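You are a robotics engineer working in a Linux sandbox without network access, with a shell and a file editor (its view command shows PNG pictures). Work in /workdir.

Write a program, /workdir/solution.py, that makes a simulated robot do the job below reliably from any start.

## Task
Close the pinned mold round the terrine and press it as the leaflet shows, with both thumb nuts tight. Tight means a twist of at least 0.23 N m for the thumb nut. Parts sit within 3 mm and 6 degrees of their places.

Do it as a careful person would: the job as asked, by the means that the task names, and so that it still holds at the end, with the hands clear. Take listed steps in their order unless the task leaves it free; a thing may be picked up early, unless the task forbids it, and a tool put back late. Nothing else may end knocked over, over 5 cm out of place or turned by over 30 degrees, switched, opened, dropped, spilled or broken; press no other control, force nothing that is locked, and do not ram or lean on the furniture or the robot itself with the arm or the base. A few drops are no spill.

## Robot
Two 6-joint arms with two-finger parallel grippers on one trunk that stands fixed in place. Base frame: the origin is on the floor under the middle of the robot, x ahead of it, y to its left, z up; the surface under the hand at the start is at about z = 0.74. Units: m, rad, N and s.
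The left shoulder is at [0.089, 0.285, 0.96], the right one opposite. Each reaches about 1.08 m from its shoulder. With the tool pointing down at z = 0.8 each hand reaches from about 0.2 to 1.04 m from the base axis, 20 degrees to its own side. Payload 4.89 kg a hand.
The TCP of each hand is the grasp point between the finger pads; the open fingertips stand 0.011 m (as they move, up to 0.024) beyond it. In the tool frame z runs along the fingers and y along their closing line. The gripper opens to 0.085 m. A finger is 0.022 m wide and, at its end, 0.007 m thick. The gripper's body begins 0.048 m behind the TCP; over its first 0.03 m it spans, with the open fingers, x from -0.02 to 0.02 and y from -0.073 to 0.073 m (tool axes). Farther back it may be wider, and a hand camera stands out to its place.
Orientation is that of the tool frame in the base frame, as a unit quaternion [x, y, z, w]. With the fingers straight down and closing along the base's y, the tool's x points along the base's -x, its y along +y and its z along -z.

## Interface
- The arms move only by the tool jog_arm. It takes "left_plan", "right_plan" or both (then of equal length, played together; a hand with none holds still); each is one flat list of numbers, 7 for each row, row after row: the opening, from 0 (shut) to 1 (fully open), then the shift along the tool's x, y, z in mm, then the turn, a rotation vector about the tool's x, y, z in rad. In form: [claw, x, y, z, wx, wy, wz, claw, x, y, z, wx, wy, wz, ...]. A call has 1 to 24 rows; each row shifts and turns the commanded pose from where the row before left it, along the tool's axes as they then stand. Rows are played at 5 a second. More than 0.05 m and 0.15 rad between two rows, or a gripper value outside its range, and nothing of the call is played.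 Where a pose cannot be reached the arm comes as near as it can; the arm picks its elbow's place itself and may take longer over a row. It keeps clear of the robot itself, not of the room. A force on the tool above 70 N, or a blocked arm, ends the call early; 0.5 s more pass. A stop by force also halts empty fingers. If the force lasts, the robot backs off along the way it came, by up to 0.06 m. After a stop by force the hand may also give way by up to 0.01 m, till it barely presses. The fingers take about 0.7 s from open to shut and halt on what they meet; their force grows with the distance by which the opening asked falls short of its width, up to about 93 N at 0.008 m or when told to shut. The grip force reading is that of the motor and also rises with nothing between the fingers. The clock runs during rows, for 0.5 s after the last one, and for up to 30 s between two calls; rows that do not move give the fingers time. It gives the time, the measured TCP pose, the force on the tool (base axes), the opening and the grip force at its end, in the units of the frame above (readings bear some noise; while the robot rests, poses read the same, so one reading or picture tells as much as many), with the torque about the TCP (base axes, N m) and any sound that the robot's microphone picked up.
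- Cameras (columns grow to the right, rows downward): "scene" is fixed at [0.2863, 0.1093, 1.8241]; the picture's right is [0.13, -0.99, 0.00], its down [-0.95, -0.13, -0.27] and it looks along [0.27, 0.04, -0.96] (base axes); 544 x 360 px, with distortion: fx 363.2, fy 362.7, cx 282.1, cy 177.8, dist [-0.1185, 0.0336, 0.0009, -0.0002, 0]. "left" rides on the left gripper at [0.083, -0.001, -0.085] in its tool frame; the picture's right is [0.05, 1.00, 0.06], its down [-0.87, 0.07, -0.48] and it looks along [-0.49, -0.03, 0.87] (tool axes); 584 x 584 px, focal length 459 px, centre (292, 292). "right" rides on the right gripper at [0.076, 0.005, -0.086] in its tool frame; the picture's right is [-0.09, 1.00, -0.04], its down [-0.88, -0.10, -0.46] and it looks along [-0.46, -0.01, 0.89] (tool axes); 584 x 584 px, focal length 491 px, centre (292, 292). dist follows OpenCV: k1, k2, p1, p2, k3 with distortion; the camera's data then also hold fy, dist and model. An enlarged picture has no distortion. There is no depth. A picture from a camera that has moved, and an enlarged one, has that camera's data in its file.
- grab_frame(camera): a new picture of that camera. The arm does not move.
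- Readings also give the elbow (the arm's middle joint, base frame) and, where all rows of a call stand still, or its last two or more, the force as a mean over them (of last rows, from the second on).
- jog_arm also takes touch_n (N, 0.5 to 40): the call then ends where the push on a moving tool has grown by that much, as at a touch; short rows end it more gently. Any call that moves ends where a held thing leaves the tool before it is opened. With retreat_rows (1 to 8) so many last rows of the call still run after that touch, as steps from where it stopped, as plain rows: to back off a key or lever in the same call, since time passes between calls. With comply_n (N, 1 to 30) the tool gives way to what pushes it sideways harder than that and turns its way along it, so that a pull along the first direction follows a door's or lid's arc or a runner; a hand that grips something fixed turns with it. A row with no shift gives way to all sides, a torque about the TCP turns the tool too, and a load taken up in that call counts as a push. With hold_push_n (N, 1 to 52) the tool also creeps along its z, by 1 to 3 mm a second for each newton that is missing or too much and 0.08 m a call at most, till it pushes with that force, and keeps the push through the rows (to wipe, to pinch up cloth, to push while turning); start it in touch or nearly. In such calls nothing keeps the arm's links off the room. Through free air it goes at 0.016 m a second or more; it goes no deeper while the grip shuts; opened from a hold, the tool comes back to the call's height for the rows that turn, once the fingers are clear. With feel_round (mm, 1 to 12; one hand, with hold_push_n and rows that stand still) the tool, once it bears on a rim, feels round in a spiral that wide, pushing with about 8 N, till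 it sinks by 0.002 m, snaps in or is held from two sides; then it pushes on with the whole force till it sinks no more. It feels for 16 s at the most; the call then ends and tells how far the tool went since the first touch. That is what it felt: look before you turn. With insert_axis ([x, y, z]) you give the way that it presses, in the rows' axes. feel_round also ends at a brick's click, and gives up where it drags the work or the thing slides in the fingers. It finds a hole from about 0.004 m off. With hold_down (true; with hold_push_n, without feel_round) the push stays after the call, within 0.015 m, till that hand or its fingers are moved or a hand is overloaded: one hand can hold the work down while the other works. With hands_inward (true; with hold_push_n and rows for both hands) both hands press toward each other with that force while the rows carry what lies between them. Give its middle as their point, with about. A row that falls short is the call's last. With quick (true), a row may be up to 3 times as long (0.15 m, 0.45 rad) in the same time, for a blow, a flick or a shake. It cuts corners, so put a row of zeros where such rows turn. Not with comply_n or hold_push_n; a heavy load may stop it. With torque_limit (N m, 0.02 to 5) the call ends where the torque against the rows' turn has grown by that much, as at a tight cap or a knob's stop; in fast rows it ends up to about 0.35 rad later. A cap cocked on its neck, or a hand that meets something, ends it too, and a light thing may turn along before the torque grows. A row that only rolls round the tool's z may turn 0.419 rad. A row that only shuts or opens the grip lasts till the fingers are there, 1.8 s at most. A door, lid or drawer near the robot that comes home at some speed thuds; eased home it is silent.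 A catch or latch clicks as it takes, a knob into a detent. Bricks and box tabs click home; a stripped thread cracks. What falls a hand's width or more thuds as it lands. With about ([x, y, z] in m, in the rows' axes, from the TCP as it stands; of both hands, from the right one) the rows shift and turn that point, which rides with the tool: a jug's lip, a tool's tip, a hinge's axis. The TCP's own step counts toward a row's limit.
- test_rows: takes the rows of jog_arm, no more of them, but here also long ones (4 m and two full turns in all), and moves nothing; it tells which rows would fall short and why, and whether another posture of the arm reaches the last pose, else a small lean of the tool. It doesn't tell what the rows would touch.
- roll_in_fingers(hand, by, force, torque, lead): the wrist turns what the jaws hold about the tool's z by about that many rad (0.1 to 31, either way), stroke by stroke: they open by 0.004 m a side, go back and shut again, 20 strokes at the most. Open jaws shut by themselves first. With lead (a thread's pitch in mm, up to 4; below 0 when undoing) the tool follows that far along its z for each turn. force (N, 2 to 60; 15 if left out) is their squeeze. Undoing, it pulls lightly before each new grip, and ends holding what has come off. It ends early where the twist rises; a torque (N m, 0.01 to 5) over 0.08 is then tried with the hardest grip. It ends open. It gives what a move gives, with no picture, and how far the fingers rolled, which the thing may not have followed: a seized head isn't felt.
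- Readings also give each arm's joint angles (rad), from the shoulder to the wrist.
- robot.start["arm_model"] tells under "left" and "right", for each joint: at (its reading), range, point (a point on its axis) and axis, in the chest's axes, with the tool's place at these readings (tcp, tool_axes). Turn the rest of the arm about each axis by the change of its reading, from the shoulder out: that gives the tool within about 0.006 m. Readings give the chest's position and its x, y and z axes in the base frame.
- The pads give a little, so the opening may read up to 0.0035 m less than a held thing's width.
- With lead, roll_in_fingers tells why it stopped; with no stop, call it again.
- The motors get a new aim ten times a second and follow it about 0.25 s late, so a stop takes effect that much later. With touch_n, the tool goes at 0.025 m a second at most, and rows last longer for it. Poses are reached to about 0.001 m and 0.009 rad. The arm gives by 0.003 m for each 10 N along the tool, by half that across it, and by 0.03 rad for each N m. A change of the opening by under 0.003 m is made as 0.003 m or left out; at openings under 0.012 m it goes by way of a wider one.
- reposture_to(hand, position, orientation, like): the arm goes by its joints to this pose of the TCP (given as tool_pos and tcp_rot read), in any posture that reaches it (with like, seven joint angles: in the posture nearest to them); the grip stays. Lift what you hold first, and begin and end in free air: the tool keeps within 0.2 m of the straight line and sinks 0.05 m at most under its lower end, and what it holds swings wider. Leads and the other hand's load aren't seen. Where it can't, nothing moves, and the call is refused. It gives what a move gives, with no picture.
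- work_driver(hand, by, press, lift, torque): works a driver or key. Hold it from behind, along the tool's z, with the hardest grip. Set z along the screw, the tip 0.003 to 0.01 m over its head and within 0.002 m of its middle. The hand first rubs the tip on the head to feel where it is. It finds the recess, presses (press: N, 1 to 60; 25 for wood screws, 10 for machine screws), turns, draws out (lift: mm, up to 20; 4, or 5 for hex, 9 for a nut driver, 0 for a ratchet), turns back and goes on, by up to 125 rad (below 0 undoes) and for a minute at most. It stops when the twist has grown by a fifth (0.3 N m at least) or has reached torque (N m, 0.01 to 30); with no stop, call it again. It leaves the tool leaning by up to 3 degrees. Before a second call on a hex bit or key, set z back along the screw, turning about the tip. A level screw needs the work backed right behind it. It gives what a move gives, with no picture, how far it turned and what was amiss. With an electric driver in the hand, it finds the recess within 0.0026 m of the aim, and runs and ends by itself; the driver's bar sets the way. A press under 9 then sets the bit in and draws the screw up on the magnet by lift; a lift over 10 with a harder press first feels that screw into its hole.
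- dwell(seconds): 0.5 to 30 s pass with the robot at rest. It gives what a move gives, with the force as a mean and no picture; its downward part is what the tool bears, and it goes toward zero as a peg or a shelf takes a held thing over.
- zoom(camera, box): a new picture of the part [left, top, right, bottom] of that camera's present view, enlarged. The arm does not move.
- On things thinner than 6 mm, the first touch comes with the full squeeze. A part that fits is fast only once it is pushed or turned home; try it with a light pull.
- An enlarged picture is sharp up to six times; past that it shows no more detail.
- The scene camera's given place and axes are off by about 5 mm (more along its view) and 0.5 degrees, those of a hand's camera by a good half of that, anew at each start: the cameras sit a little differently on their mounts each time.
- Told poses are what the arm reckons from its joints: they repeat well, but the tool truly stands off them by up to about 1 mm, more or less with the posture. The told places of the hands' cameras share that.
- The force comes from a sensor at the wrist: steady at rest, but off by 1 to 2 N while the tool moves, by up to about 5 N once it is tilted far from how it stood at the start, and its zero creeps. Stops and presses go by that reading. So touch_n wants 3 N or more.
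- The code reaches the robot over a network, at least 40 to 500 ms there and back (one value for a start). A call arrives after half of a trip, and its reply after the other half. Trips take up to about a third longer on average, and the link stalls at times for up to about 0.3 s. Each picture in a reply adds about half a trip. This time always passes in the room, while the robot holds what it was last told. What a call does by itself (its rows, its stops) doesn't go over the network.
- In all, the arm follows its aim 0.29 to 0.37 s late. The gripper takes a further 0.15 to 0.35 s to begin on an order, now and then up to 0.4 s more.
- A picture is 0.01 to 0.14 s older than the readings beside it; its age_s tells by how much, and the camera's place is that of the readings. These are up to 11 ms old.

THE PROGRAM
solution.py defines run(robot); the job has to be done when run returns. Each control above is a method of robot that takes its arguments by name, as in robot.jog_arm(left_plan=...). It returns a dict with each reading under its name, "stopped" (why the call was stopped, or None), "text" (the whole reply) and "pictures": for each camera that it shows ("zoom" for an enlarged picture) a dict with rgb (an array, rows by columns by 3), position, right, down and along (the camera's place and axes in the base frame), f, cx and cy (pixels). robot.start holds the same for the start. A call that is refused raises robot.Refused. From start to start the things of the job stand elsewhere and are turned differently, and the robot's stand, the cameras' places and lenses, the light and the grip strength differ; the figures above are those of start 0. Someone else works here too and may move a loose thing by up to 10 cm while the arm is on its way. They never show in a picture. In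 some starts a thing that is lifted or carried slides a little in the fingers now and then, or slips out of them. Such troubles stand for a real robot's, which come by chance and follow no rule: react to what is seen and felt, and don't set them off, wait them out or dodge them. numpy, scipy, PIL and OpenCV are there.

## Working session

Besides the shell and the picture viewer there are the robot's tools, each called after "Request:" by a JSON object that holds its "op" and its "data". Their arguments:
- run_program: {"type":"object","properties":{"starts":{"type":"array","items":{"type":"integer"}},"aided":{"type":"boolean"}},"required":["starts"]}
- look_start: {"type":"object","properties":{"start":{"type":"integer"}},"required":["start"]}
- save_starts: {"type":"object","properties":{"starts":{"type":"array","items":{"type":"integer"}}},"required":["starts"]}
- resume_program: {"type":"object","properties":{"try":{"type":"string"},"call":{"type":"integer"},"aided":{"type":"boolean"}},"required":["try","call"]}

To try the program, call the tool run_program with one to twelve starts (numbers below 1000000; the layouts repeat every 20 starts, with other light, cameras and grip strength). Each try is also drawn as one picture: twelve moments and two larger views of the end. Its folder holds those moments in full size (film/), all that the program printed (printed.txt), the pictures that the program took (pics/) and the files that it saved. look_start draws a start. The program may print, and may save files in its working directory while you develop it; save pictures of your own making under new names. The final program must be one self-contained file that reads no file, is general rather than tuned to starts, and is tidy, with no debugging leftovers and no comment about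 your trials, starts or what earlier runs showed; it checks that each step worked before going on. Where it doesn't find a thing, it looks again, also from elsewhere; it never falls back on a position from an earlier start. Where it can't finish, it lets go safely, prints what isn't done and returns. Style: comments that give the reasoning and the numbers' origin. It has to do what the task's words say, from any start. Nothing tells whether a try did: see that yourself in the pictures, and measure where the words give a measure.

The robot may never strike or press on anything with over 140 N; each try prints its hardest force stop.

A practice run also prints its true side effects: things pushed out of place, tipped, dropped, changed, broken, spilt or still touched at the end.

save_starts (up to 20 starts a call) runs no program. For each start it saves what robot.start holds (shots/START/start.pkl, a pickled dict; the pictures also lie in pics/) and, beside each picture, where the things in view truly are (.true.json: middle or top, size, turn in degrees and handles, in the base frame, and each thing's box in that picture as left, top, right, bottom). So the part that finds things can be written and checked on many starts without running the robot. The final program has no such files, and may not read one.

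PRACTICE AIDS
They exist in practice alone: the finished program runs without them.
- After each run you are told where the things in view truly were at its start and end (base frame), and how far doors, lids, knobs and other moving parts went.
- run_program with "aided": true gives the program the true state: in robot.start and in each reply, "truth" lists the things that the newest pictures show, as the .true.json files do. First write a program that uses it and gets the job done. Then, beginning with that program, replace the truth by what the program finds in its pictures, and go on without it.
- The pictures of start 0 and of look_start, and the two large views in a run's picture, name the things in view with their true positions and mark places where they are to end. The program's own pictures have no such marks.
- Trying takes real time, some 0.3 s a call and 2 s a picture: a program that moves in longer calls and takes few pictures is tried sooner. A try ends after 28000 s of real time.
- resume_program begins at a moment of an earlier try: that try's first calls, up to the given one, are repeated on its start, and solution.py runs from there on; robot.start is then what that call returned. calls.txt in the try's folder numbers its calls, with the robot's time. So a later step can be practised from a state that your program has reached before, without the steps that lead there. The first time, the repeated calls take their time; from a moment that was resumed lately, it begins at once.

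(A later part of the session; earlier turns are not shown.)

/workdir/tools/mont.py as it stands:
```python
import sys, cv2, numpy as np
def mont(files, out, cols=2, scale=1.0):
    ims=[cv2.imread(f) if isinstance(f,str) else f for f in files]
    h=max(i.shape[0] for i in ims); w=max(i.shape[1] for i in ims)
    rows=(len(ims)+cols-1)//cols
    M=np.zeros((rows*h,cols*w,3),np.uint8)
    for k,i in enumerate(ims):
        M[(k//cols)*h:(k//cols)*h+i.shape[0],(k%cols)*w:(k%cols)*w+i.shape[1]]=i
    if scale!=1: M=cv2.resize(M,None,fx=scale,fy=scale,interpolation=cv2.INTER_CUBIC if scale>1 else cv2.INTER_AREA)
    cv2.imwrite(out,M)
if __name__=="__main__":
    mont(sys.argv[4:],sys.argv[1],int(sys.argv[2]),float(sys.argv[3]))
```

```bash
cd /workdir && cat src/a_head.py src/b_geom.py src/c_parts.py
```

```text
"""Closes the pinned mold round the terrine and presses it, in the leaflet's order."""

import itertools

import cv2
import numpy as np
from scipy.spatial.transform import Rotation


# ---------------------------------------------------------------------------
# Poses: 4 x 4 matrices, with all lengths in millimetres
# ---------------------------------------------------------------------------

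def shift(x=0.0, y=0.0, z=0.0):
    pose = np.eye(4)
    pose[:3, 3] = x, y, z
    return pose


def turn(x=0.0, y=0.0, z=0.0):
    """The turn by a rotation vector."""
    pose = np.eye(4)
    pose[:3, :3] = cv2.Rodrigues(np.array([x, y, z], float))[0]
    return pose


def inverse(pose):
    return np.linalg.inv(pose)


def apply(pose, points):
    return np.asarray(points, float) @ pose[:3, :3].T + pose[:3, 3]


def rotvec(pose):
    return Rotation.from_matrix(pose[:3, :3]).as_rotvec()


def yaw_of(pose):
    return np.arctan2(pose[1, 0], pose[0, 0])


def tilt_of(pose):
    return np.arccos(np.clip(pose[2, 2], -1, 1))


def wrap(angle, period=2 * np.pi):
    return (angle + period / 2) % period - period / 2


def norm(vectors):
    return np.linalg.norm(vectors, axis=-1)


def unit(vectors):
    return vectors / np.maximum(norm(vectors), 1e-9)[..., None]


def stroke(start, end, step):
    """Evenly spread points of a straight edge, each with the edge's direction."""
    count = max(2, int(norm(end - start) / step + 0.37))
    points = start + np.outer((np.arange(count) + 0.5) / count, end - start)
    return points, np.tile(unit(end - start), (count, 1))


class Box:
    """A box between two corners, its edges rounded by a radius."""

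    def __init__(self, low, high, radius=0.0, creases=True):
        self.low, self.high = np.minimum(low, high).astype(float), np.maximum(low, high).astype(float)
        self.radius, self.creases = radius, creases
        self.slack = 0.15 + 0.35 * radius

    def edges(self, eye, step):
        """The edges that face an eye. A rounded edge shows where the line of sight grazes it."""
        inner = np.array([self.low + self.radius, self.high - self.radius])
        for axis, side_a, side_b in itertools.product(range(3), (0, 1), (0, 1)):
            a, b = (axis + 1) % 3, (axis + 2) % 3
            ends, outward = inner.copy(), np.zeros(3)
            ends[:, a], ends[:, b] = inner[side_a, a], inner[side_b, b]
            outward[[a, b]] = 2 * side_a - 1, 2 * side_b - 1
            faces_seen = int(np.sum(((eye - ends[0]) * outward)[[a, b]] > self.radius))
            if faces_seen == 1:
                graze = unit(np.cross(eye - ends[0], ends[1] - ends[0]))
                yield stroke(*(ends + self.radius * graze * np.sign(graze @ outward)), step)
            elif faces_seen == 2 and self.creases:
                yield stroke(*(ends + self.radius * unit(outward)), step)

    def hides(self, points, rays, grow):
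        """Which rays, each from its point to the eye, pass through the solid."""
        rays = np.where(np.abs(rays) < 1e-9, 1e-9, rays)
        first, second = (self.low - grow - points) / rays, (self.high + grow - points) / rays
        return np.maximum(np.minimum(first, second).max(1), 0) < np.maximum(first, second).min(1)

    def corners(self):
        return np.array(list(itertools.product(*zip(self.low, self.high))))


class Tube:
    """An upright cylinder, with the radii of the bores that show on its ends."""

    def __init__(self, x, y, girth, bottom, top, bores=(), radius=0.0, lobes=0.0):
        self.middle, self.girth, self.bottom, self.top = np.array([x, y], float), girth, bottom, top
        self.bores, self.radius, self.lobes = bores, radius, lobes
        self.slack = 0.15 + 0.35 * radius + lobes * girth
        self.low, self.high = np.append(self.middle - girth, bottom), np.append(self.middle + girth, top)

    def ring(self, girth, z, step):
        count = max(12, int(2 * np.pi * girth / step * 1.5 + 0.37))
        angle = np.arange(count) * 2 * np.pi / count
        outward = np.stack([np.cos(angle), np.sin(angle), 0 * angle], 1)
        points = np.append(self.middle, z) + outward * (girth * (1 + self.lobes * np.cos(6 * angle)))[:, None]
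        return points, unit(np.roll(points, -1, 0) - np.roll(points, 1, 0)), outward

    def edges(self, eye, step):
        for z, up in ((self.top, 1), (self.bottom, -1)):
            end_seen = (eye[2] - z) * up > 0
            points, along, outward = self.ring(self.girth - self.radius, z - up * self.radius, step)
            side_seen = np.sum((eye - points) * outward, 1) > 0
            keep = side_seen != end_seen if self.radius else side_seen | end_seen
            graze = unit(np.cross(eye - points, along))
            graze *= np.sign(np.sum(graze * (outward + [0, 0, up]), 1))[:, None]
            if end_seen or self.top > self.bottom:
                yield (points + self.radius * graze)[keep], along[keep]
            for bore in self.bores if end_seen else ():
                yield self.ring(bore, z, step)[:2]
        if self.top > self.bottom:
            across = unit(np.cross(eye - np.append(self.middle, 0), [0, 0, 1]))
            rim = self.ring(self.girth, 0, 1.0)[0]
            for foot in rim[[np.argmin(rim @ across), np.argmax(rim @ across)]]:
                yield stroke(foot + [0, 0, self.bottom + self.radius], foot + [0, 0, self.top - self.radius], step)

    def hides(self, points, rays, grow):
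        rays = np.where(np.abs(rays) < 1e-9, 1e-9, rays)
        off, flat = points[:, :2] - self.middle, rays[:, :2]
        square = np.sum(flat * flat, 1)
        nearest = -np.sum(off * flat, 1) / square
        chord = nearest ** 2 - (np.sum(off * off, 1) - (self.girth + grow) ** 2) / square
        half = np.sqrt(np.maximum(chord, 0))
        ends = (np.array([[self.bottom - grow], [self.top + grow]]) - points[:, 2]) / rays[:, 2]
        enter = np.maximum(np.maximum(nearest - half, ends.min(0)), 0)
        return (enter < np.minimum(nearest + half, ends.max(0))) & (self.top > self.bottom)

    def corners(self):
        return np.vstack([self.ring(self.girth, z, 8.0)[0] for z in (self.bottom, self.top)])


# ---------------------------------------------------------------------------
# The parts of the press and the gripper, as boxes and cylinders
# ---------------------------------------------------------------------------

SIDES = (1, -1)
DOWN = turn(y=np.pi)

# The proportions were measured in close-ups, on a base 290 mm long. All parts grow
# and shrink with the base, so its measured length gives every other size.
PLATE_TOP, PAD_TOP, WALL_HEIGHT, TERRINE_HEIGHT = 10.0, 16.0, 62.0, 48.0
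HOLE_X, HOLE_Y, POST_X, SHOULDER, STUD_TOP = 96.5, 34.0, 127.0, 102.0, 142.0
PIN_SHAFT, PIN_HEAD, BAR_HEIGHT, SPACER_HEIGHT, NUT_HEIGHT = 68.0, 18.0, 12.0, 12.0, 17.0
RACK_TOP, RACK_FLOOR, RACK_HOLES = 35.0, 6.0, (-60.0, -20.0, 20.0, 60.0)

# How often a part looks the same in one full turn (0: it is round).
SYMMETRY = {"base": 2, "terrine": 2, "long wall": 2, "short wall": 1, "pin": 0, "plate": 2, "bar": 2,
            "spacer": 0, "nut": 6, "rack": 2}


def make_shapes(size):
    """Each part stands on z = 0, its length along x. A short wall has its knuckles on the y axis."""

    def box(x0, x1, y0, y1, z0, z1, radius=0.3, creases=True):
        return Box(size * np.array([x0, y0, z0]), size * np.array([x1, y1, z1]), size * radius, creases)

    def tube(x, y, girth, z0, z1, bores=(), radius=0.0, lobes=0.0):
        return Tube(*size * np.array([x, y, girth, z0, z1]), size * np.array(bores), size * radius, lobes)

    base = [box(-145, 145, -55, 55, 0, 9.6, 0), box(-84.5, 84.5, -31.5, 31.5, 8, PAD_TOP, 0.6)]
    long_wall = [box(-88.9, 88.9, -1.8, 1.8, 0, WALL_HEIGHT, 0)]
    short_wall = [box(-11.1, -7.5, -31.3, 31.3, 0, WALL_HEIGHT), box(-8.5, 6.3, -20, 20, 0, 3)]
    bar = [box(-145, 145, -12, 12, 0, BAR_HEIGHT, 1.2)]
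    for side in SIDES:
        base += [box(-60, 60, 37 * side, 40.4 * side, 8, 13.5, 0),
                 box(104.5 * side, 108.3 * side, -45, 45, 8, 13.5, 0),
                 tube(POST_X * side, 0, 7.9, PLATE_TOP, SHOULDER),
                 tube(POST_X * side, 0, 3.9, SHOULDER - 3, STUD_TOP, radius=1.2)]
        base += [tube(HOLE_X * side, HOLE_Y * other, 3.2, PLATE_TOP, PLATE_TOP) for other in SIDES]
        long_wall += [tube(HOLE_X * side, 0, 7, 0, 30.5, [4.2])]
        short_wall += [tube(0, HOLE_Y * side, 7, 31, WALL_HEIGHT, [4.2]),
                       box(-8.5, 1.7, 25 * side, 28.5 * side, 31, WALL_HEIGHT)]
        bar += [tube(POST_X * side, 0, 4.4, BAR_HEIGHT, BAR_HEIGHT)]
    return {
        "base": base, "long wall": long_wall, "short wall": short_wall, "bar": bar,
        "terrine": [box(-82.5, 82.5, -29, 29, 0, TERRINE_HEIGHT, 3.7, False)],
        "plate": [box(-84, 84, -31, 31, 0, 8, 0.8), box(-55, 55, -8, 8, 6, 38, 1.5)],
        "pin": [tube(0, 0, 2.5, 0, PIN_SHAFT + 2, radius=0.8),
                tube(0, 0, 6.9, PIN_SHAFT - 0.5, PIN_SHAFT + PIN_HEAD, radius=1.6)],
        "spacer": [tube(0, 0, 11, 0, SPACER_HEIGHT, [4.6])],
        "nut": [tube(0, 0, 16, 6, NUT_HEIGHT, [4.5], lobes=0.055), tube(0, 0, 8.5, 0, 8)],
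        "rack": [box(-80, 80, -22, 22, 0, RACK_TOP)],
    }


def fingertip(opening):
    """How far the fingertips stand beyond the TCP: they swing on 57.5 mm links, from 11 to 24 mm."""
    return np.sqrt(57.5 ** 2 - (opening / 2 - 5.7) ** 2) - 33.1


def pad_shapes(opening):
    tip = fingertip(opening)
    return [Box((-11, side * opening / 2, tip - 37.5), (11, side * (opening / 2 + 7), tip)) for side in SIDES]


def hand_shapes(opening, camera):
    """The gripper in its tool frame, from the pads up to the wrist, as its side views show it."""
    tip, half = fingertip(opening), opening / 2
    shapes = pad_shapes(opening)
    for side in SIDES:
        shapes += [Box((-8, side * (half + 2), tip - 45), (8, side * (half + 14), tip - 6)),
                   Box((-19.5, side * max(half - 12, 0), -70), (19.5, side * (half + 14), tip - 38))]
        for share in np.linspace(0, 1, 5):
            out = (1 - share) * (half + 33) + share * (63 + opening / 8.5)
            low = (1 - share) * (tip - 42) - share * 60
            shapes.append(Box((-13.5, side * half, -100), (13.5, side * out, low)))
    return shapes + [Box((-20, -43, -105), (20, 43, -48)), Box((-56, -18, -122), (-30, 18, -79)),
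                     Tube(0, 0, 40, -200, -100), Tube(0, 0, 60, -300, -190),
                     Box(camera + [-18, -16, -32], camera + [24, 16, 5])]


class Body:
    """A thing in the room. Its pose may be a function, to follow what a fit is still working out."""

    def __init__(self, kind, shapes, pose):
        self.kind, self.shapes, self.pose = kind, shapes, pose

    def now(self):
        return self.pose() if callable(self.pose) else self.pose

    def at(self, pose):
        return Body(self.kind, self.shapes, pose)

    def edges(self, eye, step):
        """The edge points in sight from an eye, in the body's frame, and the edges' directions there."""
        eye = apply(inverse(self.now()), eye)
        pieces = [piece for shape in self.shapes for piece in shape.edges(eye, step)]
        points, along = (np.vstack(column) for column in zip(*pieces))
        hidden = np.zeros(len(points), bool)
        for shape in self.shapes:
            hidden |= shape.hides(points, eye - points, -shape.slack)
        return points[~hidden], along[~hidden]

    def hides(self, points, eye, grow):
        back = inverse(self.now())
        points, eye = apply(back, points), apply(back, eye)
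        hidden = np.zeros(len(points), bool)
        for shape in self.shapes:
            hidden |= shape.hides(points, eye - points, grow)
        return hidden
```

```bash
cd /workdir && cat src/d_vision.py src/e_hand.py
```

```text
# ---------------------------------------------------------------------------
# Seeing: the parts' edges are laid over the pictures and moved until they match
# ---------------------------------------------------------------------------

# A change of log colour per pixel that counts as half an edge; wood grain stays well below it.
EDGE = 0.045


def camera_pose(picture):
    pose = shift(*1000 * np.asarray(picture["position"]))
    axes = np.array([picture["right"], picture["down"], picture["along"]]).T
    pose[:3, :3] = Rotation.from_matrix(axes).as_matrix()
    return pose


def pick_pixels(image, pixels, way=cv2.INTER_LINEAR):
    return cv2.remap(image, pixels.astype(np.float32), None, way)


class View:
    """A hand camera's picture, with the pose and the opening that the hand had."""

    def __init__(self, picture, hand):
        self.hand, self.opening = hand, hand.opening
        self.tool = camera_pose(picture) @ inverse(hand.told_mount)
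        self.rgb = np.ascontiguousarray(picture["rgb"], np.uint8)
        self.size = np.array(self.rgb.shape[1::-1])
        # The told centre counts from the picture's corner, OpenCV from the first pixel's middle.
        self.focal, self.centre = picture["f"], np.array([picture["cx"], picture["cy"]]) - 0.5
        # The logarithm makes edges independent of the exposure; the offset tames the grain in the dark.
        tone = np.log(self.rgb.astype(np.float32) + np.float32(0.2 * np.median(self.rgb) + 8))
        tone = cv2.GaussianBlur(tone, (0, 0), 0.8)
        self.slopes = [cv2.Sobel(tone, -1, *order, scale=1 / 8) for order in ((1, 0), (0, 1))]
        # Edges as complex numbers: their strength (0 to 1) and twice the angle of their normal.
        edges = np.sum((self.slopes[0] + 1j * self.slopes[1]) ** 2, 2)
        self.edges = (edges / (np.abs(edges) + EDGE ** 2)).astype(np.complex64)
        self.error = Unknown(np.eye(4), 0)

    def now(self):
        return self.tool @ self.hand.mount() @ self.error()

    def project(self, points):
        seen = apply(inverse(self.now()), points)
        return seen[..., :2] / np.maximum(seen[..., 2:], 1) * self.focal + self.centre

    def inside(self, pixels, border=3):
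        return np.all((pixels > border) & (pixels < self.size - 1 - border), -1)

    def fingers(self):
        """What of its own hand can get in the camera's way."""
        return Body("hand", hand_shapes(self.opening, np.zeros(3))[:-3], self.tool)

    def pads(self):
        """The fingers' dark rubber faces: known things close to the lens, which fix the camera's place."""
        half, tip = self.opening / 2, fingertip(self.opening)
        faces = [Box((-10.5, side * half, tip - 37.5), (10.5, side * (half + 1.2), tip), creases=False) for side in SIDES]
        return Body("pads", faces, lambda: self.now() @ inverse(self.hand.mount()))

    def colours(self, points):
        pixels = self.project(points)
        pixels = pixels[self.inside(pixels) & ~self.fingers().hides(points, self.now()[:3, 3], 2)]
        return self.rgb[tuple(np.round(pixels).astype(int).T[::-1])].astype(float)


class Unknown:
    """A pose known to within a spread: three shifts, three turns and a growth, about a pivot frame."""

    def __init__(self, pose, spread, pivot=None):
        pivot = np.eye(4) if pivot is None else pivot
        self.before, self.after = pose @ pivot, inverse(pivot)
        self.spread, self.offset = np.zeros(7), np.zeros(7)
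        self.spread[:np.size(spread)] = spread

    def __call__(self):
        change = shift(*self.offset[:3]) @ turn(*self.offset[3:6])
        change[:3, :3] *= 1 + self.offset[6]
        return self.before @ change @ self.after


class Outline:
    """The edge points of one body that one view should show."""

    def __init__(self, view, body, others):
        self.view, self.body = view, body
        eye, pose = view.now()[:3, 3], body.now()
        # A point about every sixth pixel: closer ones would share their noise.
        points, along = body.edges(eye, np.clip(6 * norm(eye - pose[:3, 3]) / view.focal, 1.5, 4))
        world = apply(pose, points)
        keep = view.inside(view.project(world))
        others = [other for other in others if other is not body and other.pose is not view.tool]
        for other in others + ([] if body.kind == "pads" else [view.fingers()]):
            if keep.any():
                keep[keep] = ~other.hides(world[keep], eye, 1.5 if other.kind == "hand" else -0.2)
        self.points, self.along = points[keep], along[keep]

    def pixels(self):
        return self.view.project(apply(self.body.now(), self.points))

    def normals(self):
        along = unit(self.view.project(apply(self.body.now(), self.points + 0.1 * self.along)) - self.pixels())
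        return along[:, ::-1] * [-1, 1]

    def motion(self, unknown, index):
        """How the points move in the picture with one of an unknown's seven numbers."""
        before = self.pixels()
        unknown.offset[index] += 1e-5
        after = self.pixels()
        unknown.offset[index] -= 1e-5
        return (after - before) / 1e-5

    def nearest_edges(self, reach):
        """For each point, the way along its normal to the likeliest edge, and that edge's strength."""
        normals = self.normals()
        ways = np.linspace(-1, 1, 41) * (2 * reach + 1)
        line = self.pixels()[:, None] + normals[:, None] * ways[:, None]
        sideways, downward = (pick_pixels(slope, line, cv2.INTER_CUBIC) for slope in self.view.slopes)
        across = norm(sideways * normals[:, None, :1] + downward * normals[:, None, 1:]) ** 2
        along = norm(sideways * normals[:, None, 1:] - downward * normals[:, None, :1]) ** 2
        strength = np.zeros_like(across)
        peaks = (across[:, 1:-1] >= across[:, 2:]) & (across[:, 1:-1] > across[:, :-2])
        strength[:, 1:-1] = peaks * (across / (across + 2 * along + EDGE ** 2))[:, 1:-1]
        best = np.argmax(strength * np.exp(-0.5 * (ways / reach) ** 2), 1)
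        return ways[best], strength[np.arange(len(best)), best]

    def support(self):
        ways, strength = self.nearest_edges(1.0)
        return strength * np.exp(-0.5 * (ways / 1.2) ** 2)


def outlines(views, bodies, others=()):
    found = [Outline(view, body, [*bodies, *others]) for view in views for body in bodies]
    return [line for line in found if len(line.points) >= 8]


def match(lines):
    """The share of the outlines' points that lie on an edge of their picture."""
    return float(np.mean(np.concatenate([line.support() for line in lines]))) if lines else 0.0


def scan(lines, unknown, ranges):
    """Tries a grid of offsets and keeps the best, so that a fit does not settle on a neighbouring edge."""
    motions = [np.stack([line.motion(unknown, index) for index in ranges], -1) for line in lines]
    moved = [(line, motion) for line, motion in zip(lines, motions) if np.abs(motion).max() > 1e-3]
    if not moved:
        return
    speed = np.percentile(np.vstack([np.linalg.norm(motion, axis=1) for _, motion in moved]), 80, axis=0)
    most = {1: 60, 2: 40, 3: 11}[len(ranges)]
    axes = [np.linspace(-far, far, 2 * int(np.clip(far * fast / 1.5, 1, most)) + 1)
            for far, fast in zip(ranges.values(), speed)]
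    grid = np.stack(np.meshgrid(*axes), -1).reshape(-1, len(ranges)).astype(np.float32)
    total = np.zeros(len(grid))
    thin = max(1, sum(len(line.points) for line, _ in moved) // 300)
    for line, motion in moved:
        pixels = line.pixels()[::thin].astype(np.float32) + np.tensordot(grid, motion[::thin].astype(np.float32), (1, 2))
        edges = pick_pixels(line.view.edges.view(np.float32).reshape(*line.view.edges.shape, 2), pixels)
        wanted = (line.normals()[::thin] @ [1, 1j]) ** 2
        total += np.maximum(edges[..., 0] * wanted.real + edges[..., 1] * wanted.imag, 0).sum(1)
    # Of two equally good offsets the smaller one wins.
    total *= 1 - 0.03 * np.mean((grid / list(ranges.values())) ** 2, 1)
    unknown.offset[list(ranges)] += grid[np.argmax(total)]


def fit(lines, unknowns, reaches=(3, 2, 1.5, 1, 1, 0.8)):
    """Robust least squares on the edges' distances, each unknown held to its spread."""
    free = [(unknown, index) for unknown in unknowns for index in np.flatnonzero(unknown.spread)]
    stiffness = np.array([unknown.spread[index] ** -2.0 for unknown, index in free])
    moves = [np.stack([np.sum(line.motion(*number) * line.normals(), 1) for number in free], 1) for line in lines]
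    for reach in reaches:
        system = np.diag(stiffness)
        pull = -stiffness * [unknown.offset[index] for unknown, index in free]
        for line, move in zip(lines, moves):
            ways, strength = line.nearest_edges(reach)
            # Points of one edge share their errors, hence less than a full weight each.
            weights = 0.5 * strength / (1 + (ways / reach) ** 2) ** 2
            system += move.T @ (move * weights[:, None])
            pull += move.T @ (weights * ways)
        for (unknown, index), change in zip(free, np.linalg.solve(system, pull)):
            unknown.offset[index] += change



# ---------------------------------------------------------------------------
# Moving
# ---------------------------------------------------------------------------

FULL_OPENING = 85.0


class Setback(Exception):
    """Something did not go as planned; the step may be tried again."""


class Hand:
    """One arm with its gripper and its camera."""

    def __init__(self, robot, name):
        self.robot, self.name, self.side = robot, name, 1 if name == "left" else -1
        start = robot.start
        self.shoulder = 1000 * (np.array(start["chest position"]) + start["arm_model"][name]["point"][0])
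        self.asked = FULL_OPENING
        self.read(start)
        self.told_mount = inverse(self.pose) @ camera_pose(start["pictures"][name])
        # The task gives a hand camera's error as about 3 mm, more along its view, and 0.3 degrees.
        self.mount = Unknown(self.told_mount, [3, 3, 7, 0.006, 0.006, 0.006])

    def read(self, reply):
        self.pose = shift(*1000 * np.array(reply[f"{self.name}_tool_pos"]))
        self.pose[:3, :3] = Rotation.from_quat(reply[f"{self.name}_tcp_rot"]).as_matrix()
        self.opening = 1000 * reply[f"{self.name}_opening"]
        self.force = np.array(reply[f"{self.name}_wrist_force"])
        self.stopped = reply["stopped"]
        return reply

    def body(self, pose=None, opening=None):
        shapes = hand_shapes(self.opening if opening is None else opening, self.told_mount[:3, 3])
        return Body("hand", shapes, self.pose if pose is None else pose)

    # The lengths in the next two methods are those of robot.start["arm_model"]: the wrist lies
    # 242 mm behind the TCP, 134 mm beside the arm's plane and 100 mm beyond the forearm's end.
    def azimuth(self, pose):
        wrist = apply(pose, [0, 0, -242]) - self.shoulder
        return np.arctan2(wrist[1], wrist[0]) + self.side * np.arcsin(min(134 / norm(wrist[:2]), 1))

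    def reaches(self, pose):
        """A quick check that keeps a little short of the stretched arm (817 mm) and the wrist's stop (3.05 rad)."""
        azimuth = self.azimuth(pose)
        forward = unit(np.cross(pose[:3, 2], [-np.sin(azimuth), np.cos(azimuth), 0]))
        forearm_end = apply(turn(z=-azimuth), apply(pose, [0, 0, -242]) - 100 * forward - self.shoulder)
        stretch = np.hypot(forearm_end[0], forearm_end[2])
        return forearm_end[0] > 150 and stretch < 803 and abs(self.heading(pose) - azimuth) < 2.9

    def heading(self, pose):
        """The tool's turn about the vertical, counted from the arm's plane so that the wrist never winds up."""
        _, _, z, w = Rotation.from_matrix((pose @ DOWN)[:3, :3]).as_quat()
        azimuth = self.azimuth(pose)
        return azimuth + wrap(2 * np.arctan2(z, w) - azimuth)

    def rows(self, poses, step, swing):
        """Rows that lead straight from pose to pose, at most step mm and swing rad each."""

        def numbers(pose):
            heading = self.heading(pose)
            return np.array([*pose[:3, 3], *rotvec(pose @ DOWN @ turn(z=-heading))[:2], heading])

        rows, last = [], self.pose
        for goal in poses:
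            start, end = numbers(last), numbers(goal)
            count = int(max(norm(end[:3] - start[:3]) / step, norm(end[3:] - start[3:]) / swing)) + 1
            while True:
                way = [shift(*at[:3]) @ turn(*at[3:5]) @ turn(z=at[5]) @ DOWN
                       for at in np.linspace(start, end, count + 1)]
                moves = [inverse(before) @ after for before, after in zip(way, way[1:])]
                if max(norm(rotvec(move)) for move in moves) <= swing:
                    break
                count += 1
            rows += [[self.asked / FULL_OPENING, *move[:3, 3], *rotvec(move)] for move in moves]
            last = goal
        return rows

    def rest(self, count):
        return [[self.asked / FULL_OPENING, 0, 0, 0, 0, 0, 0]] * count

    def plan(self, rows):
        return {f"{self.name}_plan": [float(number) for row in rows for number in row]}

    def play(self, rows, **options):
        """Plays the rows, 24 to a call, and tells whether they all ran."""
        for first in range(0, len(rows), 24):
            if self.read(self.robot.jog_arm(**self.plan(rows[first:first + 24]), **options))["stopped"]:
                return False
        return True

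    def can_go(self, *poses):
        try:
            return "every row is in reach" in self.robot.test_rows(**self.plan(self.rows(poses, 600, 1.2)))["text"]
        except self.robot.Refused:
            return False

    def go(self, *poses, step=48.0):
        """Moves through free air. The still row at the end lets the arm catch up with its aim."""
        if not self.play(self.rows(poses, step, 0.148) + self.rest(1)):
            raise Setback(f"the {self.name} hand was stopped: {self.stopped}")
        if norm(self.pose[:3, 3] - poses[-1][:3, 3]) > 15:
            raise Setback(f"the {self.name} arm fell short")

    def feel(self, *poses, step, force):
        """Moves until the push has grown by a force, and tells whether it did."""
        return not self.play(self.rows(poses, step, 0.04), touch_n=force)

    def open_to(self, opening):
        self.asked = float(np.clip(opening, 0, FULL_OPENING))
        self.play(self.rest(2))

    def look(self, point=None, radius=None):
        """A picture without distortion: all that the camera sees, or what lies within a radius of a point."""
        picture = self.robot.start["pictures"][self.name]
        size = np.array(np.shape(picture["rgb"])[1::-1])
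        box = [0, 0, *size]
        if point is not None:
            seen = apply(inverse(self.pose @ self.mount()), point)
            half = min(radius * picture["f"] / seen[2], size.min() / 2)
            middle = np.clip(seen[:2] / seen[2] * picture["f"] + size / 2, half, size - half)
            box = [*(middle - half), *(middle + half)]
        return View(self.robot.zoom(camera=self.name, box=[int(side) for side in box])["pictures"]["zoom"], self)

    def aimed(self, point, heading, slant, distance):
        """The pose whose camera looks at a point from the side that heading names, slant rad off the vertical."""
        mount = self.mount()
        turned = turn(z=heading + np.pi) @ DOWN @ turn(y=-np.arcsin(mount[0, 2]) - slant)
        return shift(*(point - apply(turned @ mount, [0, 0, distance]))) @ turned
```

```bash
cd /workdir && cat src/g_job.py; cat exp/dev.py; cat tools/off.py; cat exp/sv.py
```

```text
# ---------------------------------------------------------------------------
# The job
# ---------------------------------------------------------------------------

HALF_TURN = turn(z=np.pi)
ENDS = (np.eye(4), HALF_TURN)

# The leaflet's steps: each part with its seats in the base's frame.
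STEPS = [
    ("terrine", [shift(z=PAD_TOP)]),
    ("long wall", [end @ shift(0, HOLE_Y, PLATE_TOP) for end in ENDS]),
    ("short wall", [end @ shift(HOLE_X, 0, PLATE_TOP) for end in ENDS]),
    ("pin", [end @ shift(HOLE_X, side * HOLE_Y, PLATE_TOP + WALL_HEIGHT - PIN_SHAFT) for side in SIDES for end in ENDS]),
    ("plate", [shift(z=PAD_TOP + TERRINE_HEIGHT)]),
    ("bar", [shift(z=SHOULDER)]),
    ("spacer", [end @ shift(POST_X, 0, SHOULDER + BAR_HEIGHT) for end in ENDS]),
    ("nut", [end @ shift(POST_X, 0, SHOULDER + BAR_HEIGHT + SPACER_HEIGHT) for end in ENDS]),
]

# How far above its seat a part first meets what guides it.
ENTRY = {"terrine": 0, "long wall": PAD_TOP - PLATE_TOP, "short wall": WALL_HEIGHT, "pin": PIN_SHAFT,
         "plate": PLATE_TOP + WALL_HEIGHT - PAD_TOP - TERRINE_HEIGHT, "bar": STUD_TOP - SHOULDER,
         "spacer": STUD_TOP - SHOULDER - BAR_HEIGHT, "nut": STUD_TOP - SHOULDER - BAR_HEIGHT - SPACER_HEIGHT}

# Where a part can be held: the point between the pads, how far the fingers may reach below it, the
# part's width there, the room that the open fingers leave, and the headings of the pads' faces.
ALONG, ACROSS, ANY_WAY = (0, np.pi), (-np.pi / 2, np.pi / 2), np.radians(np.arange(0, 360, 30))
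HOLDS = {
    "terrine": [((0, 0, 25), 19, 58, 24, ALONG)],
    "long wall": [((x, 0, 58.5), 3.3, 3.6, 12, ALONG) for x in (0, -25, 25)],
    "short wall": [((6, 33 * side, 54), 8, 16, 10, ALONG) for side in SIDES],
    "pin": [((0, 0, 78), 9, 14, 10, ANY_WAY)],
    "plate": [((0, 0, 28), 10, 16, 14, ALONG)],
    "bar": [((x, 0, 7), 5, 24, 14, ALONG) for x in (0, -25, 25)],
    "spacer": [((0, 0, 7), 5, 22, 12, ANY_WAY)],
    "nut": [((0, 0, 10), 7, 31, 12, ANY_WAY)],
}
LEANS = np.radians([0, -10, 10, -20, 20, -32, 32])


class Grip:
    """One way to hold a part: the tool's pose in the part's frame, and the openings that go with it."""

    def __init__(self, size, hold, heading, lean):
        point, below, width, room, _ = hold
        self.width, self.lean = size * width, lean
        self.opening = min(self.width + room, FULL_OPENING)
        # A leaning finger, 22 mm wide, reaches deepest with a corner.
        beyond = (size * below - 11 * abs(np.sin(lean))) / np.cos(lean)
        self.pinch = shift(z=fingertip(self.width) - beyond)
        self.tool = shift(*size * np.array(point)) @ turn(z=heading) @ DOWN @ turn(y=lean) @ inverse(self.pinch)
        self.cost = 3 * abs(lean) + abs(point[0]) / 50


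class Job:
    def __init__(self, robot):
        self.robot = robot
        self.hands = [Hand(robot, "left"), Hand(robot, "right")]
        self.size, self.shapes = 1.0, make_shapes(1.0)
        self.table = 740.0
        self.base = None
        self.loose, self.placed = [], []

    def other(self, hand):
        return self.hands[hand is self.hands[0]]

    def resize(self, size):
        self.size, self.shapes = size, make_shapes(size)
        for body in [self.base, *self.loose]:
            body.shapes = self.shapes[body.kind]

    def raised(self, pose, hanging=30.0):
        """The pose straight above, where what hangs below the TCP passes over the studs with 20 mm to spare."""
        return shift(z=max(self.table + STUD_TOP * self.size + 20 + hanging - pose[2, 3], 0)) @ pose

    # -- Calibration ---------------------------------------------------------

    def lookout(self, hand):
        """Where a free hand watches the mold from: on its own side, as square to the mold as it can."""
        middle, square = apply(self.base.pose, [0, 0, 60]), yaw_of(self.base.pose) + np.pi / 2
        headings = sorted(hand.side * np.radians(np.arange(55, 130, 10)), key=lambda way: abs(wrap(way - square, np.pi)))
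        poses = [hand.aimed(middle, heading, 1.0, 500) for heading in headings]
        return max(poses, key=hand.reaches)

    def watch(self, hand):
        pose = self.lookout(hand)
        if norm(pose[:3, 3] - hand.pose[:3, 3]) > 30:
            hand.asked = FULL_OPENING
            hand.go(self.raised(hand.pose), pose)

    def calibrate(self):
        """Fits the base, its size and both cameras' mounts to views from all round and to the finger pads."""
        middle, views = apply(self.base.pose, [0, 0, 50]), []
        for hand in self.hands:
            self.watch(self.other(hand))
            for heading, slant, distance in ((3.6, 0.4, 430), (0.5, 0.4, 430)):
                pose = hand.aimed(middle, hand.side * heading, slant, distance)
                if hand.can_go(pose):
                    hand.go(pose)
                    views.append(hand.look())
            views.append(self.other(hand).look(middle, 190))
            self.watch(hand)
        for view in views:
            view.error = Unknown(np.eye(4), [0.3, 0.3, 0.3, 0.0006, 0.0006, 0.0006])
        base = Unknown(self.base.pose, [10, 10, 10, 0.001, 0.001, 0.1, 0.03])
        unknowns = [base] + [hand.mount for hand in self.hands] + [view.error for view in views]
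        for reaches in ((8, 8, 6, 6, 4, 4), (3, 2, 1.5, 1)):
            lines = outlines(views, [self.base.at(base)])
            fit(lines, unknowns, reaches)
        pads = [Outline(view, view.pads(), []) for view in views if view.focal < 700]
        fit(lines + pads, unknowns, (6, 4, 3, 2, 1.5, 1, 1, 0.8))
        if match(lines) < 0.45:
            raise Setback("the base does not match its pictures")
        self.resize(self.size * (1 + base.offset[6]))
        base.offset[6] = 0
        self.base.pose = base()
        self.table = self.base.pose[2, 3]

    # -- Planning ------------------------------------------------------------

    def obstacles(self, but):
        """Points on the upper edges of all that the hand must not touch."""
        bodies = [body for body in [self.base, *self.loose, *self.placed] if body is not but]
        return np.vstack([apply(body.now(), body.edges(body.now()[:3, 3] + [0, 0, 5000], 3)[0]) for body in bodies])

    def crowding(self, hand, pose, opening, points):
        """A cost that grows as the open hand, coming straight down, passes closer to any of the points."""
        body = hand.body(pose, opening)
        points = points[(norm(points[:, :2] - pose[:2, 3]) < 220) & (points[:, 2] > pose[2, 3] - 45)]
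        cost = 0
        for gap, price in ((10, 0.3), (5, 0.7), (2.5, 2), (1, 6), (0, 100)):
            points = points[body.hides(points - [0, 0, 0.9 * gap], points - [0, 0, 1000], gap)]
            if not len(points):
                break
            cost = price
        return cost

    def choose(self, part, seats):
        """The cheapest hand, grip and seat (turned as suits the hand) by which a part can be put in."""
        points, options = self.obstacles(part), []
        turns = SYMMETRY[part.kind] or 12
        goals = [seat @ turn(z=2 * np.pi * index / turns) for seat in seats for index in range(turns)]
        for hand, hold in itertools.product(self.hands, HOLDS[part.kind]):
            watcher = unit(self.lookout(self.other(hand))[:2, 3] - self.base.pose[:2, 3])
            for heading, lean in itertools.product(hold[-1], LEANS[:1] if part.kind == "nut" else LEANS):
                grip = Grip(self.size, hold, heading, lean)
                take = part.pose @ grip.tool
                if not (hand.reaches(take) and hand.reaches(shift(z=70) @ take)):
                    continue
                for goal in goals:
                    put = self.base.pose @ goal @ grip.tool
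                    cost = grip.cost - hand.side * take[1, 3] / 100 + 0.5 * put[:2, 0] @ watcher
                    options.append((cost + 0.1 * abs(wrap(yaw_of(put) - yaw_of(take))), hand, grip, goal, take, put))
        options.sort(key=lambda option: option[0])
        best, at_take = (50, None), {}
        for cost, hand, grip, goal, take, put in options:
            if cost > best[0]:
                break
            if grip not in at_take:
                at_take[grip] = self.crowding(hand, take, grip.opening, points)
            cost += at_take[grip]
            if cost < best[0] and hand.reaches(put) and hand.reaches(self.raised(put, 100)):
                cost += self.crowding(hand, put, grip.width + 7, points)
                if cost < best[0]:
                    best = cost, (hand, grip, goal)
        if best[1] is None:
            raise Setback(f"no hand gets at the {part.kind}")
        return best[1]

    # -- Taking --------------------------------------------------------------

    def refine(self, part, views, play):
        """Moves a loose part's pose onto its pictures, by up to play mm, and tells how well the last one matches."""
        tilt = {"terrine": 0.05, "plate": 0.05, "pin": 0.02}.get(part.kind, 0.003)
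        spin = 0.1 if SYMMETRY[part.kind] else 0
        pose = Unknown(part.pose, [play, play, 1.5, tilt, tilt, spin], shift(z=HOLDS[part.kind][0][0][2]))
        others = [body for body in [self.base, *self.loose, *self.placed] if body is not part]
        lines = outlines(views, [part.at(pose)], others)
        if not lines:
            return 0.0
        scan(lines, pose, {0: play, 1: play, 5: play / 100} if spin else {0: play, 1: play})
        lines = outlines(views, [part.at(pose)], others)
        fit(lines, [pose])
        part.pose = pose()
        return match([line for line in lines if line.view is views[-1]])

    def take(self, hand, part, grip):
        self.watch(self.other(hand))
        hand.asked = FULL_OPENING
        hover = self.within_reach(hand, self.raised(part.pose @ grip.tool))
        hand.go(self.raised(hand.pose), hover)
        views = [hand.look()]
        if self.refine(part, views, 8) < 0.3:
            raise Setback(f"the {part.kind} is not where it was")
        top = max(shape.high[2] for shape in part.shapes)
        hand.asked = grip.opening
        height = top + 15 + fingertip(0) - grip.tool[2, 3]
        hand.go(shift(z=height + 15) @ part.pose @ grip.tool, shift(z=height) @ part.pose @ grip.tool, step=30)
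        views.append(hand.look())
        if self.refine(part, views, 2) < 0.3:
            raise Setback(f"the {part.kind} is not where it was")
        pose = part.pose @ grip.tool
        if hand.feel(shift(z=height - 10) @ pose, pose, step=5, force=6):
            raise Setback(f"the fingers met something on their way to the {part.kind}")
        hand.open_to(grip.width - 3.5 if part.kind == "terrine" else 0)
        if abs(hand.opening - grip.width + 1) > 3.5:
            raise Setback(f"the fingers did not close on the {part.kind}")
        self.in_hand = inverse(hand.pose) @ part.pose

    def within_reach(self, hand, pose):
        """The pose, drawn toward the shoulder as far as the arm needs."""
        inward = unit(hand.shoulder[:2] - pose[:2, 3])
        poses = [shift(*way * inward) @ pose for way in range(0, 150, 5)]
        return max(poses, key=hand.reaches)

    # -- Placing -------------------------------------------------------------

    def views_of_mold(self, hand):
        views = [hand.look(), self.other(hand).look(apply(self.base.pose, [0, 0, 75]), 180 * self.size)]
        # The other arm's readings are off by up to 1 mm against this one's.
        views[1].error = Unknown(np.eye(4), [1, 1, 1, 0.001, 0.001, 0.002])
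        return views

    def measure(self, hand, part, grip, play):
        """Finds the base and the held part in the same two pictures, so that the cameras' errors cancel."""
        views = self.views_of_mold(hand)
        base = Unknown(self.base.pose, [2, 2, 1, 0.0005, 0.0005, 0.005])
        held = Unknown(self.in_hand, [3, 0.5, 3, 0.02, 0.08, 0.02], inverse(self.in_hand) @ grip.pinch)
        bodies = [self.base.at(base), part.at(lambda: views[0].tool @ held())]
        others = [*self.placed, hand.body(views[0].tool)]
        fit(outlines(views, bodies[:1], others + bodies[1:]), [base, views[1].error], (6, 4, 3, 2, 1.5))
        scan(outlines(views, bodies[1:], others + bodies[:1]), held, {0: play, 2: play, 4: play / 60})
        lines = outlines(views, bodies, others)
        fit(lines, [base, held, views[1].error])
        self.base.pose, self.in_hand, hand.pose = base(), held(), views[0].tool
        return match([line for line in lines if line.body is bodies[1]])

    def miss(self, hand, part, goal):
        """How far the held part's corners lie beside their places, and how high its foot is."""
        corners = np.vstack([shape.corners() for shape in part.shapes])
        off = inverse(self.base.pose @ goal) @ hand.pose @ self.in_hand
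        if not SYMMETRY[part.kind]:
            off = off @ turn(z=-yaw_of(off))
        return norm((apply(off, corners) - corners)[:, :2]).max(), off[2, 3]

    def place(self, hand, part, grip, goal):
        def above(height, aside=(0, 0)):
            return self.base.pose @ shift(*aside, height) @ goal @ inverse(self.in_hand)

        hanging, entry = grip.tool[2, 3], self.size * ENTRY[part.kind]
        hand.go(shift(z=40) @ hand.pose, step=12)
        hand.go(shift(z=30) @ hand.pose, self.within_reach(hand, self.raised(hand.pose, hanging)),
                self.raised(above(0), hanging), above(entry + 30))
        self.measure(hand, part, grip, 6)
        height = entry
        for aside in ((0, 0), (0, 0), (0, 0.8), (0, -0.8), (0.8, 0), (-0.8, 0), (0, 1.5), (0, -1.5)):
            for _ in range(3):
                hand.go(above(height + 10), above(height + 4), step=25)
                self.measure(hand, part, grip, 2)
                if self.miss(hand, part, goal)[0] < 1.5:
                    break
            if part.kind == "terrine":
                hand.feel(above(-1), step=1, force=3.5)
            elif part.kind == "nut":
                hand.feel(above(entry - 5, aside), step=1, force=4)
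                break
            elif not hand.feel(above(max(height - 3, -3), aside), step=1.5, force=5):
                hand.feel(above(-5, aside), step=3, force=12)
            height = self.miss(hand, part, goal)[1]
            if height < 2:
                break
        else:
            raise Setback(f"the {part.kind} does not go in")
        if part.kind == "nut":
            for _ in range(6):
                reply = hand.read(self.robot.roll_in_fingers(hand=hand.name, by=31, force=20, torque=0.35, lead=1.25))
                self.views_of_mold(hand)
                if "twist" in reply["text"] or "tight" in reply["text"]:
                    break
        else:
            hand.open_to(grip.width + 7)
        self.in_hand = None
        self.loose.remove(part)
        self.placed.append(part.at(lambda: self.base.pose @ goal))
        hand.go(shift(z=25) @ hand.pose, self.raised(hand.pose), step=25)
        self.inspect(hand, self.placed[-1])

    def inspect(self, hand, part):
        views = self.views_of_mold(hand)
        base = Unknown(self.base.pose, [2, 2, 1, 0.0005, 0.0005, 0.005])
        seat = Unknown(inverse(self.base.pose) @ part.now(), [1.5, 1.5, 1.5, 0.02, 0.02, 0.02 if part.kind != "nut" else 0.5])
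        bodies = [self.base.at(base), part.at(lambda: base() @ seat())]
        others = [body for body in self.placed if body is not part] + [hand.body(views[0].tool)]
        fit(outlines(views, bodies[:1], others + bodies[1:]), [base, views[1].error], (6, 4, 3, 2, 1.5))
        lines = outlines(views, bodies, others)
        fit(lines, [base, seat, views[1].error])
        return seat.offset

    def assemble(self):
        self.survey()
        self.calibrate()
        for kind, seats in STEPS:
            for seat in seats:
                seat = seat.copy()
                seat[:3, 3] *= self.size
                for attempt in range(3):
                    part = next(body for body in self.loose if body.kind == kind)
                    hand, grip, goal = self.choose(part, [seat])
                    try:
                        self.take(hand, part, grip)
                        self.place(hand, part, grip, goal)
                        break
                    except Setback as trouble:
                        print(trouble)
                        if self.recover(hand, part):
                            break


def run(robot):
    Job(robot).assemble()


# ======================= DEV OVERLAY (never in the final file) =======================
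import pickle, time, traceback
np.set_printoptions(precision=2, suppress=True, linewidth=200)
KINDS = {'terrine press base': 'base', 'pork terrine': 'terrine', 'long mold wall': 'long wall', 'short mold wall': 'short wall',
         'mold pin': 'pin', 'pressing plate': 'plate', 'press bar': 'bar', 'press spacer': 'spacer', 'thumb nut': 'nut'}
DEV = dict(n=0, t=0, truth=None, log=open('log.txt', 'w'), lines=[], pics=[])
def log(*a):
    print(f"[{DEV['t']:6.1f} #{DEV['n']}]", *a, file=DEV['log'], flush=True)
def p6(T):
    return f"{T[:3, 3].round(2)} {(rotvec(T) * 1000).round(0)}"
class Spy:
    def __init__(s, robot): s._r = robot; s.start = robot.start; s.Refused = robot.Refused
    def __getattr__(s, name):
        def call(**kw):
            try: r = getattr(s._r, name)(**kw)
            except s.Refused as e:
                log('REFUSED', name, e); raise
            DEV['n'] += 1; DEV['t'] = r.get('t', DEV['t'])
            if r.get('truth'): DEV['truth'] = r['truth']
            if name == 'zoom':
                pic = dict(r['pictures']['zoom']); pic['rgb'] = cv2.imencode('.png', pic['rgb'])[1] if False else None
                DEV['pic'] = dict(n=DEV['n'], pic=pic, truth=r.get('truth'))
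            if r.get('stopped'): log('  STOP', name, r['stopped'])
            extra = [l for l in r['text'].split('\n') if not l.startswith(('t:', 'left_', 'right_', 'chest', 'left joints', 'right joints')) and l != 'every row is in reach' and l != r.get('stopped')]
            if extra and name != 'zoom': log('  TEXT', name, ' | '.join(extra)[:400])
            return r
        return call
def wrapm(cls, name, after=None, before=None):
    f = getattr(cls, name)
    def g(self, *a, **k):
        b = before(self, *a, **k) if before else None
        t0 = time.process_time()
        r = f(self, *a, **k)
        DEV['cpu'] = time.process_time() - t0
        if after: after(self, r, b, *a, **k)
        return r
    setattr(cls, name, g)
def drawv(view, lines):
    im = np.clip(view.rgb[..., ::-1] * min(1.6, 120 / np.median(view.rgb)), 0, 255).astype(np.uint8).copy()
    for l in lines:
        if l.view is view:
            for p, w in zip(l.pixels(), l.support()):
                cv2.circle(im, tuple(int(q) for q in np.round(p * 8)), 6, (0, 255, 0) if w > 0.4 else (0, 0, 255), -1, cv2.LINE_AA, 3)
    return im
_fit = fit
def fit(lines, *a, **k):
    DEV['lines'] = lines
    return _fit(lines, *a, **k)
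def vrec(v): return dict(v.rec, h=v.hand.name, opening=v.opening, told=v.hand.told_mount, mount=v.hand.mount(), error=v.error())
def record(**k):
    with open('rec.pkl', 'ab') as f: pickle.dump(k, f)
wrapm(View, '__init__', lambda s, *a: setattr(s, 'rec', DEV['pic']))
wrapm(Job, '__init__', lambda s, *a: DEV.update(job=s))
def snap(tag, **more):
    views = list(dict.fromkeys(l.view for l in DEV['lines'])); J = DEV['job']
    record(tag=tag, n=DEV['n'], views=[vrec(v) for v in views], size=J.size, table=J.table, base=J.base.pose,
           bodies=[(b.kind, b.now()) for b in dict.fromkeys(l.body for l in DEV['lines'])],
           placed=[(b.kind, b.now()) for b in J.placed], loose=[(b.kind, b.now()) for b in J.loose], **more)
    if views:
        cv2.imwrite(f"o{DEV['n']:03d}_{tag.replace(' ', '')}.jpg", np.hstack([cv2.resize(drawv(v, DEV['lines']), (584, 584)) for v in views[:6]]))
def matches():
    return ' '.join(f"{l.body.kind[:2]}{len(l.points)}:{match([l]):.2f}" for l in DEV['lines'])
def _moved(self, r, b, *poses, **k):
    e = poses[-1].copy(); d = self.pose @ inverse(e); d[:3, 3] = self.pose[:3, 3] - e[:3, 3]
    log('   ', 'feel' if 'force' in k else 'go', self.name[0], self.pose[:3, 3].round(0), 'err', p6(d), 'F', self.force, 'w', round(self.opening, 1), r or '')
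wrapm(Hand, 'go', _moved); wrapm(Hand, 'feel', _moved)
wrapm(Hand, 'open_to', lambda s, r, b, w: log('    open_to', round(w, 1), '->', round(s.opening, 1), 'F', s.force))
def _cal(s, r, b, *a):
    log('CAL size', round(s.size, 4), 'base', p6(s.base.pose), [h.mount.offset[:3] for h in s.hands], matches()); snap('cal')
wrapm(Job, 'calibrate', _cal)
wrapm(Job, 'choose', lambda s, r, b, part, *a: log('CHOOSE', part.kind, part.pose[:3, 3].round(0), r[0].name, 'lean', round(np.degrees(r[1].lean)), 'at', r[1].tool[:3, 3], 'goal', r[2][:3, 3], 'cpu', round(DEV['cpu'], 1)))
def _ref(s, r, b, part, *a, **k):
    log('  refine', part.kind, p6(inverse(b) @ part.pose), 'z', round(part.pose[2, 3] - s.table, 1), matches(), 'cpu', round(DEV['cpu'], 1)); snap('r' + part.kind, before=b)
wrapm(Job, 'refine', _ref, lambda s, part, *a, **k: part.pose.copy())
def _mea(s, r, b, hand, part, grip, *a):
    log('  measure', part.kind, 'dbase', p6(inverse(b[0]) @ s.base.pose), 'dheld', p6(inverse(grip.pinch) @ s.in_hand @ inverse(b[1]) @ grip.pinch),
        'OFF', p6(inverse(s.base.pose @ DEV['goal']) @ hand.pose @ s.in_hand), matches()); snap('m' + part.kind, before=b, pinch=grip.pinch, goal=DEV['goal'])
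wrapm(Job, 'measure', _mea, lambda s, *a: (s.base.pose.copy(), s.in_hand.copy()))
wrapm(Job, 'place', None, lambda s, hand, part, grip, goal: DEV.update(goal=goal))
def near_truth(kind, p):
    ts = [t for t in DEV['truth'] or [] if KINDS.get(t['name']) == kind]
    if not ts: return None
    t = min(ts, key=lambda t: norm(1000 * np.array(t['centre'][:2]) - p[:2]))
    return {k: t[k] for k in ('centre', 'yaw', 'tilt', 'foot_top_z') if k in t}
def _ins(s, r, b, hand, part):
    log('  INSPECT', part.kind, r[:3], (r[3:6] * 1000).round(0), matches(), 'want foot', round(part.now()[2, 3], 1), near_truth(part.kind, part.now()[:3, 3])); snap('i' + part.kind)
wrapm(Job, 'inspect', _ins)
wrapm(Job, 'miss', lambda s, r, *a: log('    miss', np.array(r)))
def truth_recover(self, hand, part):
    log('RECOVER at', hand.pose[:3, 3], 'w', hand.opening, 'from', part.pose[:3, 3])
    hand.open_to(hand.opening + 10); hand.go(self.raised(hand.pose)); hand.open_to(85)
    hand.look(); t = near_truth(part.kind, hand.pose[:3, 3])
    if t is None:
        self.other(hand).look(); t = near_truth(part.kind, hand.pose[:3, 3])
    log('RECOVER truth', part.kind, t); print('   now', part.kind, t)
    if t is None or t.get('tilt', 0) > 10 or norm(1000 * np.array(t['centre'][:2]) - self.base.pose[:2, 3]) < 130:
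        self.loose.remove(part); return True
    k = part.kind
    part.pose = shift(1000 * t['centre'][0], 1000 * t['centre'][1], 1000 * t['foot_top_z'][0]) @ turn(z=np.radians(t['yaw'] + 30 * (k == 'nut'))) @ shift(x=2 * (k == 'short wall'))
if not hasattr(Job, 'recover'): Job.recover = truth_recover
def truth_survey(self):
    T = self.robot.start['truth']
    for h in sorted(self.hands, key=lambda h: h.side * h.pose[1, 3])[::-1]: h.go(h.aimed(np.array([480, 440 * h.side, 1200.]), np.pi, 0.3, 0))
    views = []
    for h in self.hands:
        for x, y in ((480, 440), (630, 440), (620, 150), (480, 150), (340, 150), (340, 440)):
            h.go(h.aimed(np.array([x, y * h.side, 1200.]), np.pi, 0.3, 0)); views.append(h.look())
            T = T + [t for t in DEV['truth'] if all(norm(np.array(t['centre']) - u['centre']) > 0.004 for u in T)]
    record(tag='survey', views=[vrec(v) for v in views], truth=T)
    b = [t for t in T if 'base' in t['name']][0]
    for t in T:
        k = KINDS.get(t['name'])
        if not k: continue
        pose = shift(1000 * t['centre'][0], 1000 * t['centre'][1], 1000 * t['centre'][2] - 500 * t['size'][2]) @ turn(z=np.radians(t['yaw'] + 30 * (k == 'nut'))) @ shift(x=2 * (k == 'short wall'))
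        body = Body(k, None, pose)
        if k == 'base': self.base = body
        else: self.loose.append(body)
    self.table = self.base.pose[2, 3]
    pins = np.array([p.pose[:2, 3] for p in self.loose if p.kind == 'pin']); d = pins[0] - pins[1]
    self.loose.append(Body('rack', None, shift(*pins.mean(0), self.table) @ turn(z=np.arctan2(d[1], d[0]))))
    self.resize(b['size'][0] / .29)
if not hasattr(Job, 'survey'): Job.survey = truth_survey
_run = run
def run(robot):
    try: _run(Spy(robot))
    except Exception:
        log(traceback.format_exc()); print(traceback.format_exc()[-400:])
    print('time', DEV['t'], 'calls', DEV['n'])
import sys, pickle, glob, time, os
for f in sorted(glob.glob('/workdir/src/*.py')): exec(compile(open(f).read(),f,'exec'))
sys.path.insert(0,'/workdir/tools')
from mont import mont
np.set_printoptions(precision=2,suppress=True,linewidth=200)
class FakeHand:
    def __init__(s,start,h):
        T=shift(*1000*np.array(start[h+'_tool_pos'])); T[:3,:3]=Rotation.from_quat(start[h+'_tcp_rot']).as_matrix()
        s.told_mount=inverse(T)@camera_pose(start['pictures'][h]); s.mount=Unknown(s.told_mount,[3,3,7,.006,.006,.006]); s.opening=85.1; s.name=h
def draw(view,lines,zoom=1):
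    im=cv2.resize(view.rgb[...,::-1],None,fx=zoom,fy=zoom,interpolation=cv2.INTER_CUBIC)
    im=np.clip(im*min(2.0,110/np.median(im)),0,255).astype(np.uint8)
    for l in lines:
        if l.view is view:
            for p,w in zip(l.pixels(),l.support()): cv2.circle(im,tuple(np.round(((p+.5)*zoom-.5)*8).astype(int)),7,(0,255,0) if w>0.4 else (0,0,255),-1,cv2.LINE_AA,3)
    return im
import json, types
def records(run):
    d=f'/workdir/runs/{run}'; files={}
    for j in sorted(glob.glob(d+'/pics/*_zoom.json')):
        m=json.load(open(j)); files[(tuple(m['position']),m['f'],m['age_s'])]=j[:-4]+'png'
    out=[]
    with open(d+'/rec.pkl','rb') as f:
        while True:
            try: r=pickle.load(f)
            except EOFError: break
            for v in r['views']: p=v['pic']; v['file']=files.get((tuple(float(x) for x in p['position']),p['f'],p['age_s']))
            r['run']=run; out.append(r)
    return out
def mkview(v,hand=None):
    H=hand or types.SimpleNamespace(told_mount=v['told'],mount=Unknown(v['mount'],[3,3,7,.006,.006,.006]),name=v['h'])
    H.opening=v['opening']
    V=View(dict(v['pic'],rgb=cv2.imread(v['file'])[...,::-1]),H); V.error=Unknown(v['error'],0); V.truth=v['truth']
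    return V

def assemble(self):
    T = self.robot.start['truth']; views = []
    def at(h, x, y): return h.aimed(np.array([x, y * h.side, 1210.]), -h.side * np.pi / 2, 0, 0)
    for h in sorted(self.hands, key=lambda h: -h.side * h.pose[1, 3]): h.go(at(h, 420, 420))
    for h in self.hands:
        for x, y in ((620, 420), (820, 420), (820, 140), (620, 140), (420, 140), (420, 420)):
            for d in (0, 35):
                h.go(at(h, x - d, y + d - 17)); views.append(h.look())
                T = T + [t for t in DEV['truth'] if all(norm(np.array(t['centre']) - u['centre']) > 0.004 for u in T)]
    record(tag='survey', views=[vrec(v) for v in views], truth=T)
Job.assemble = assemble
```

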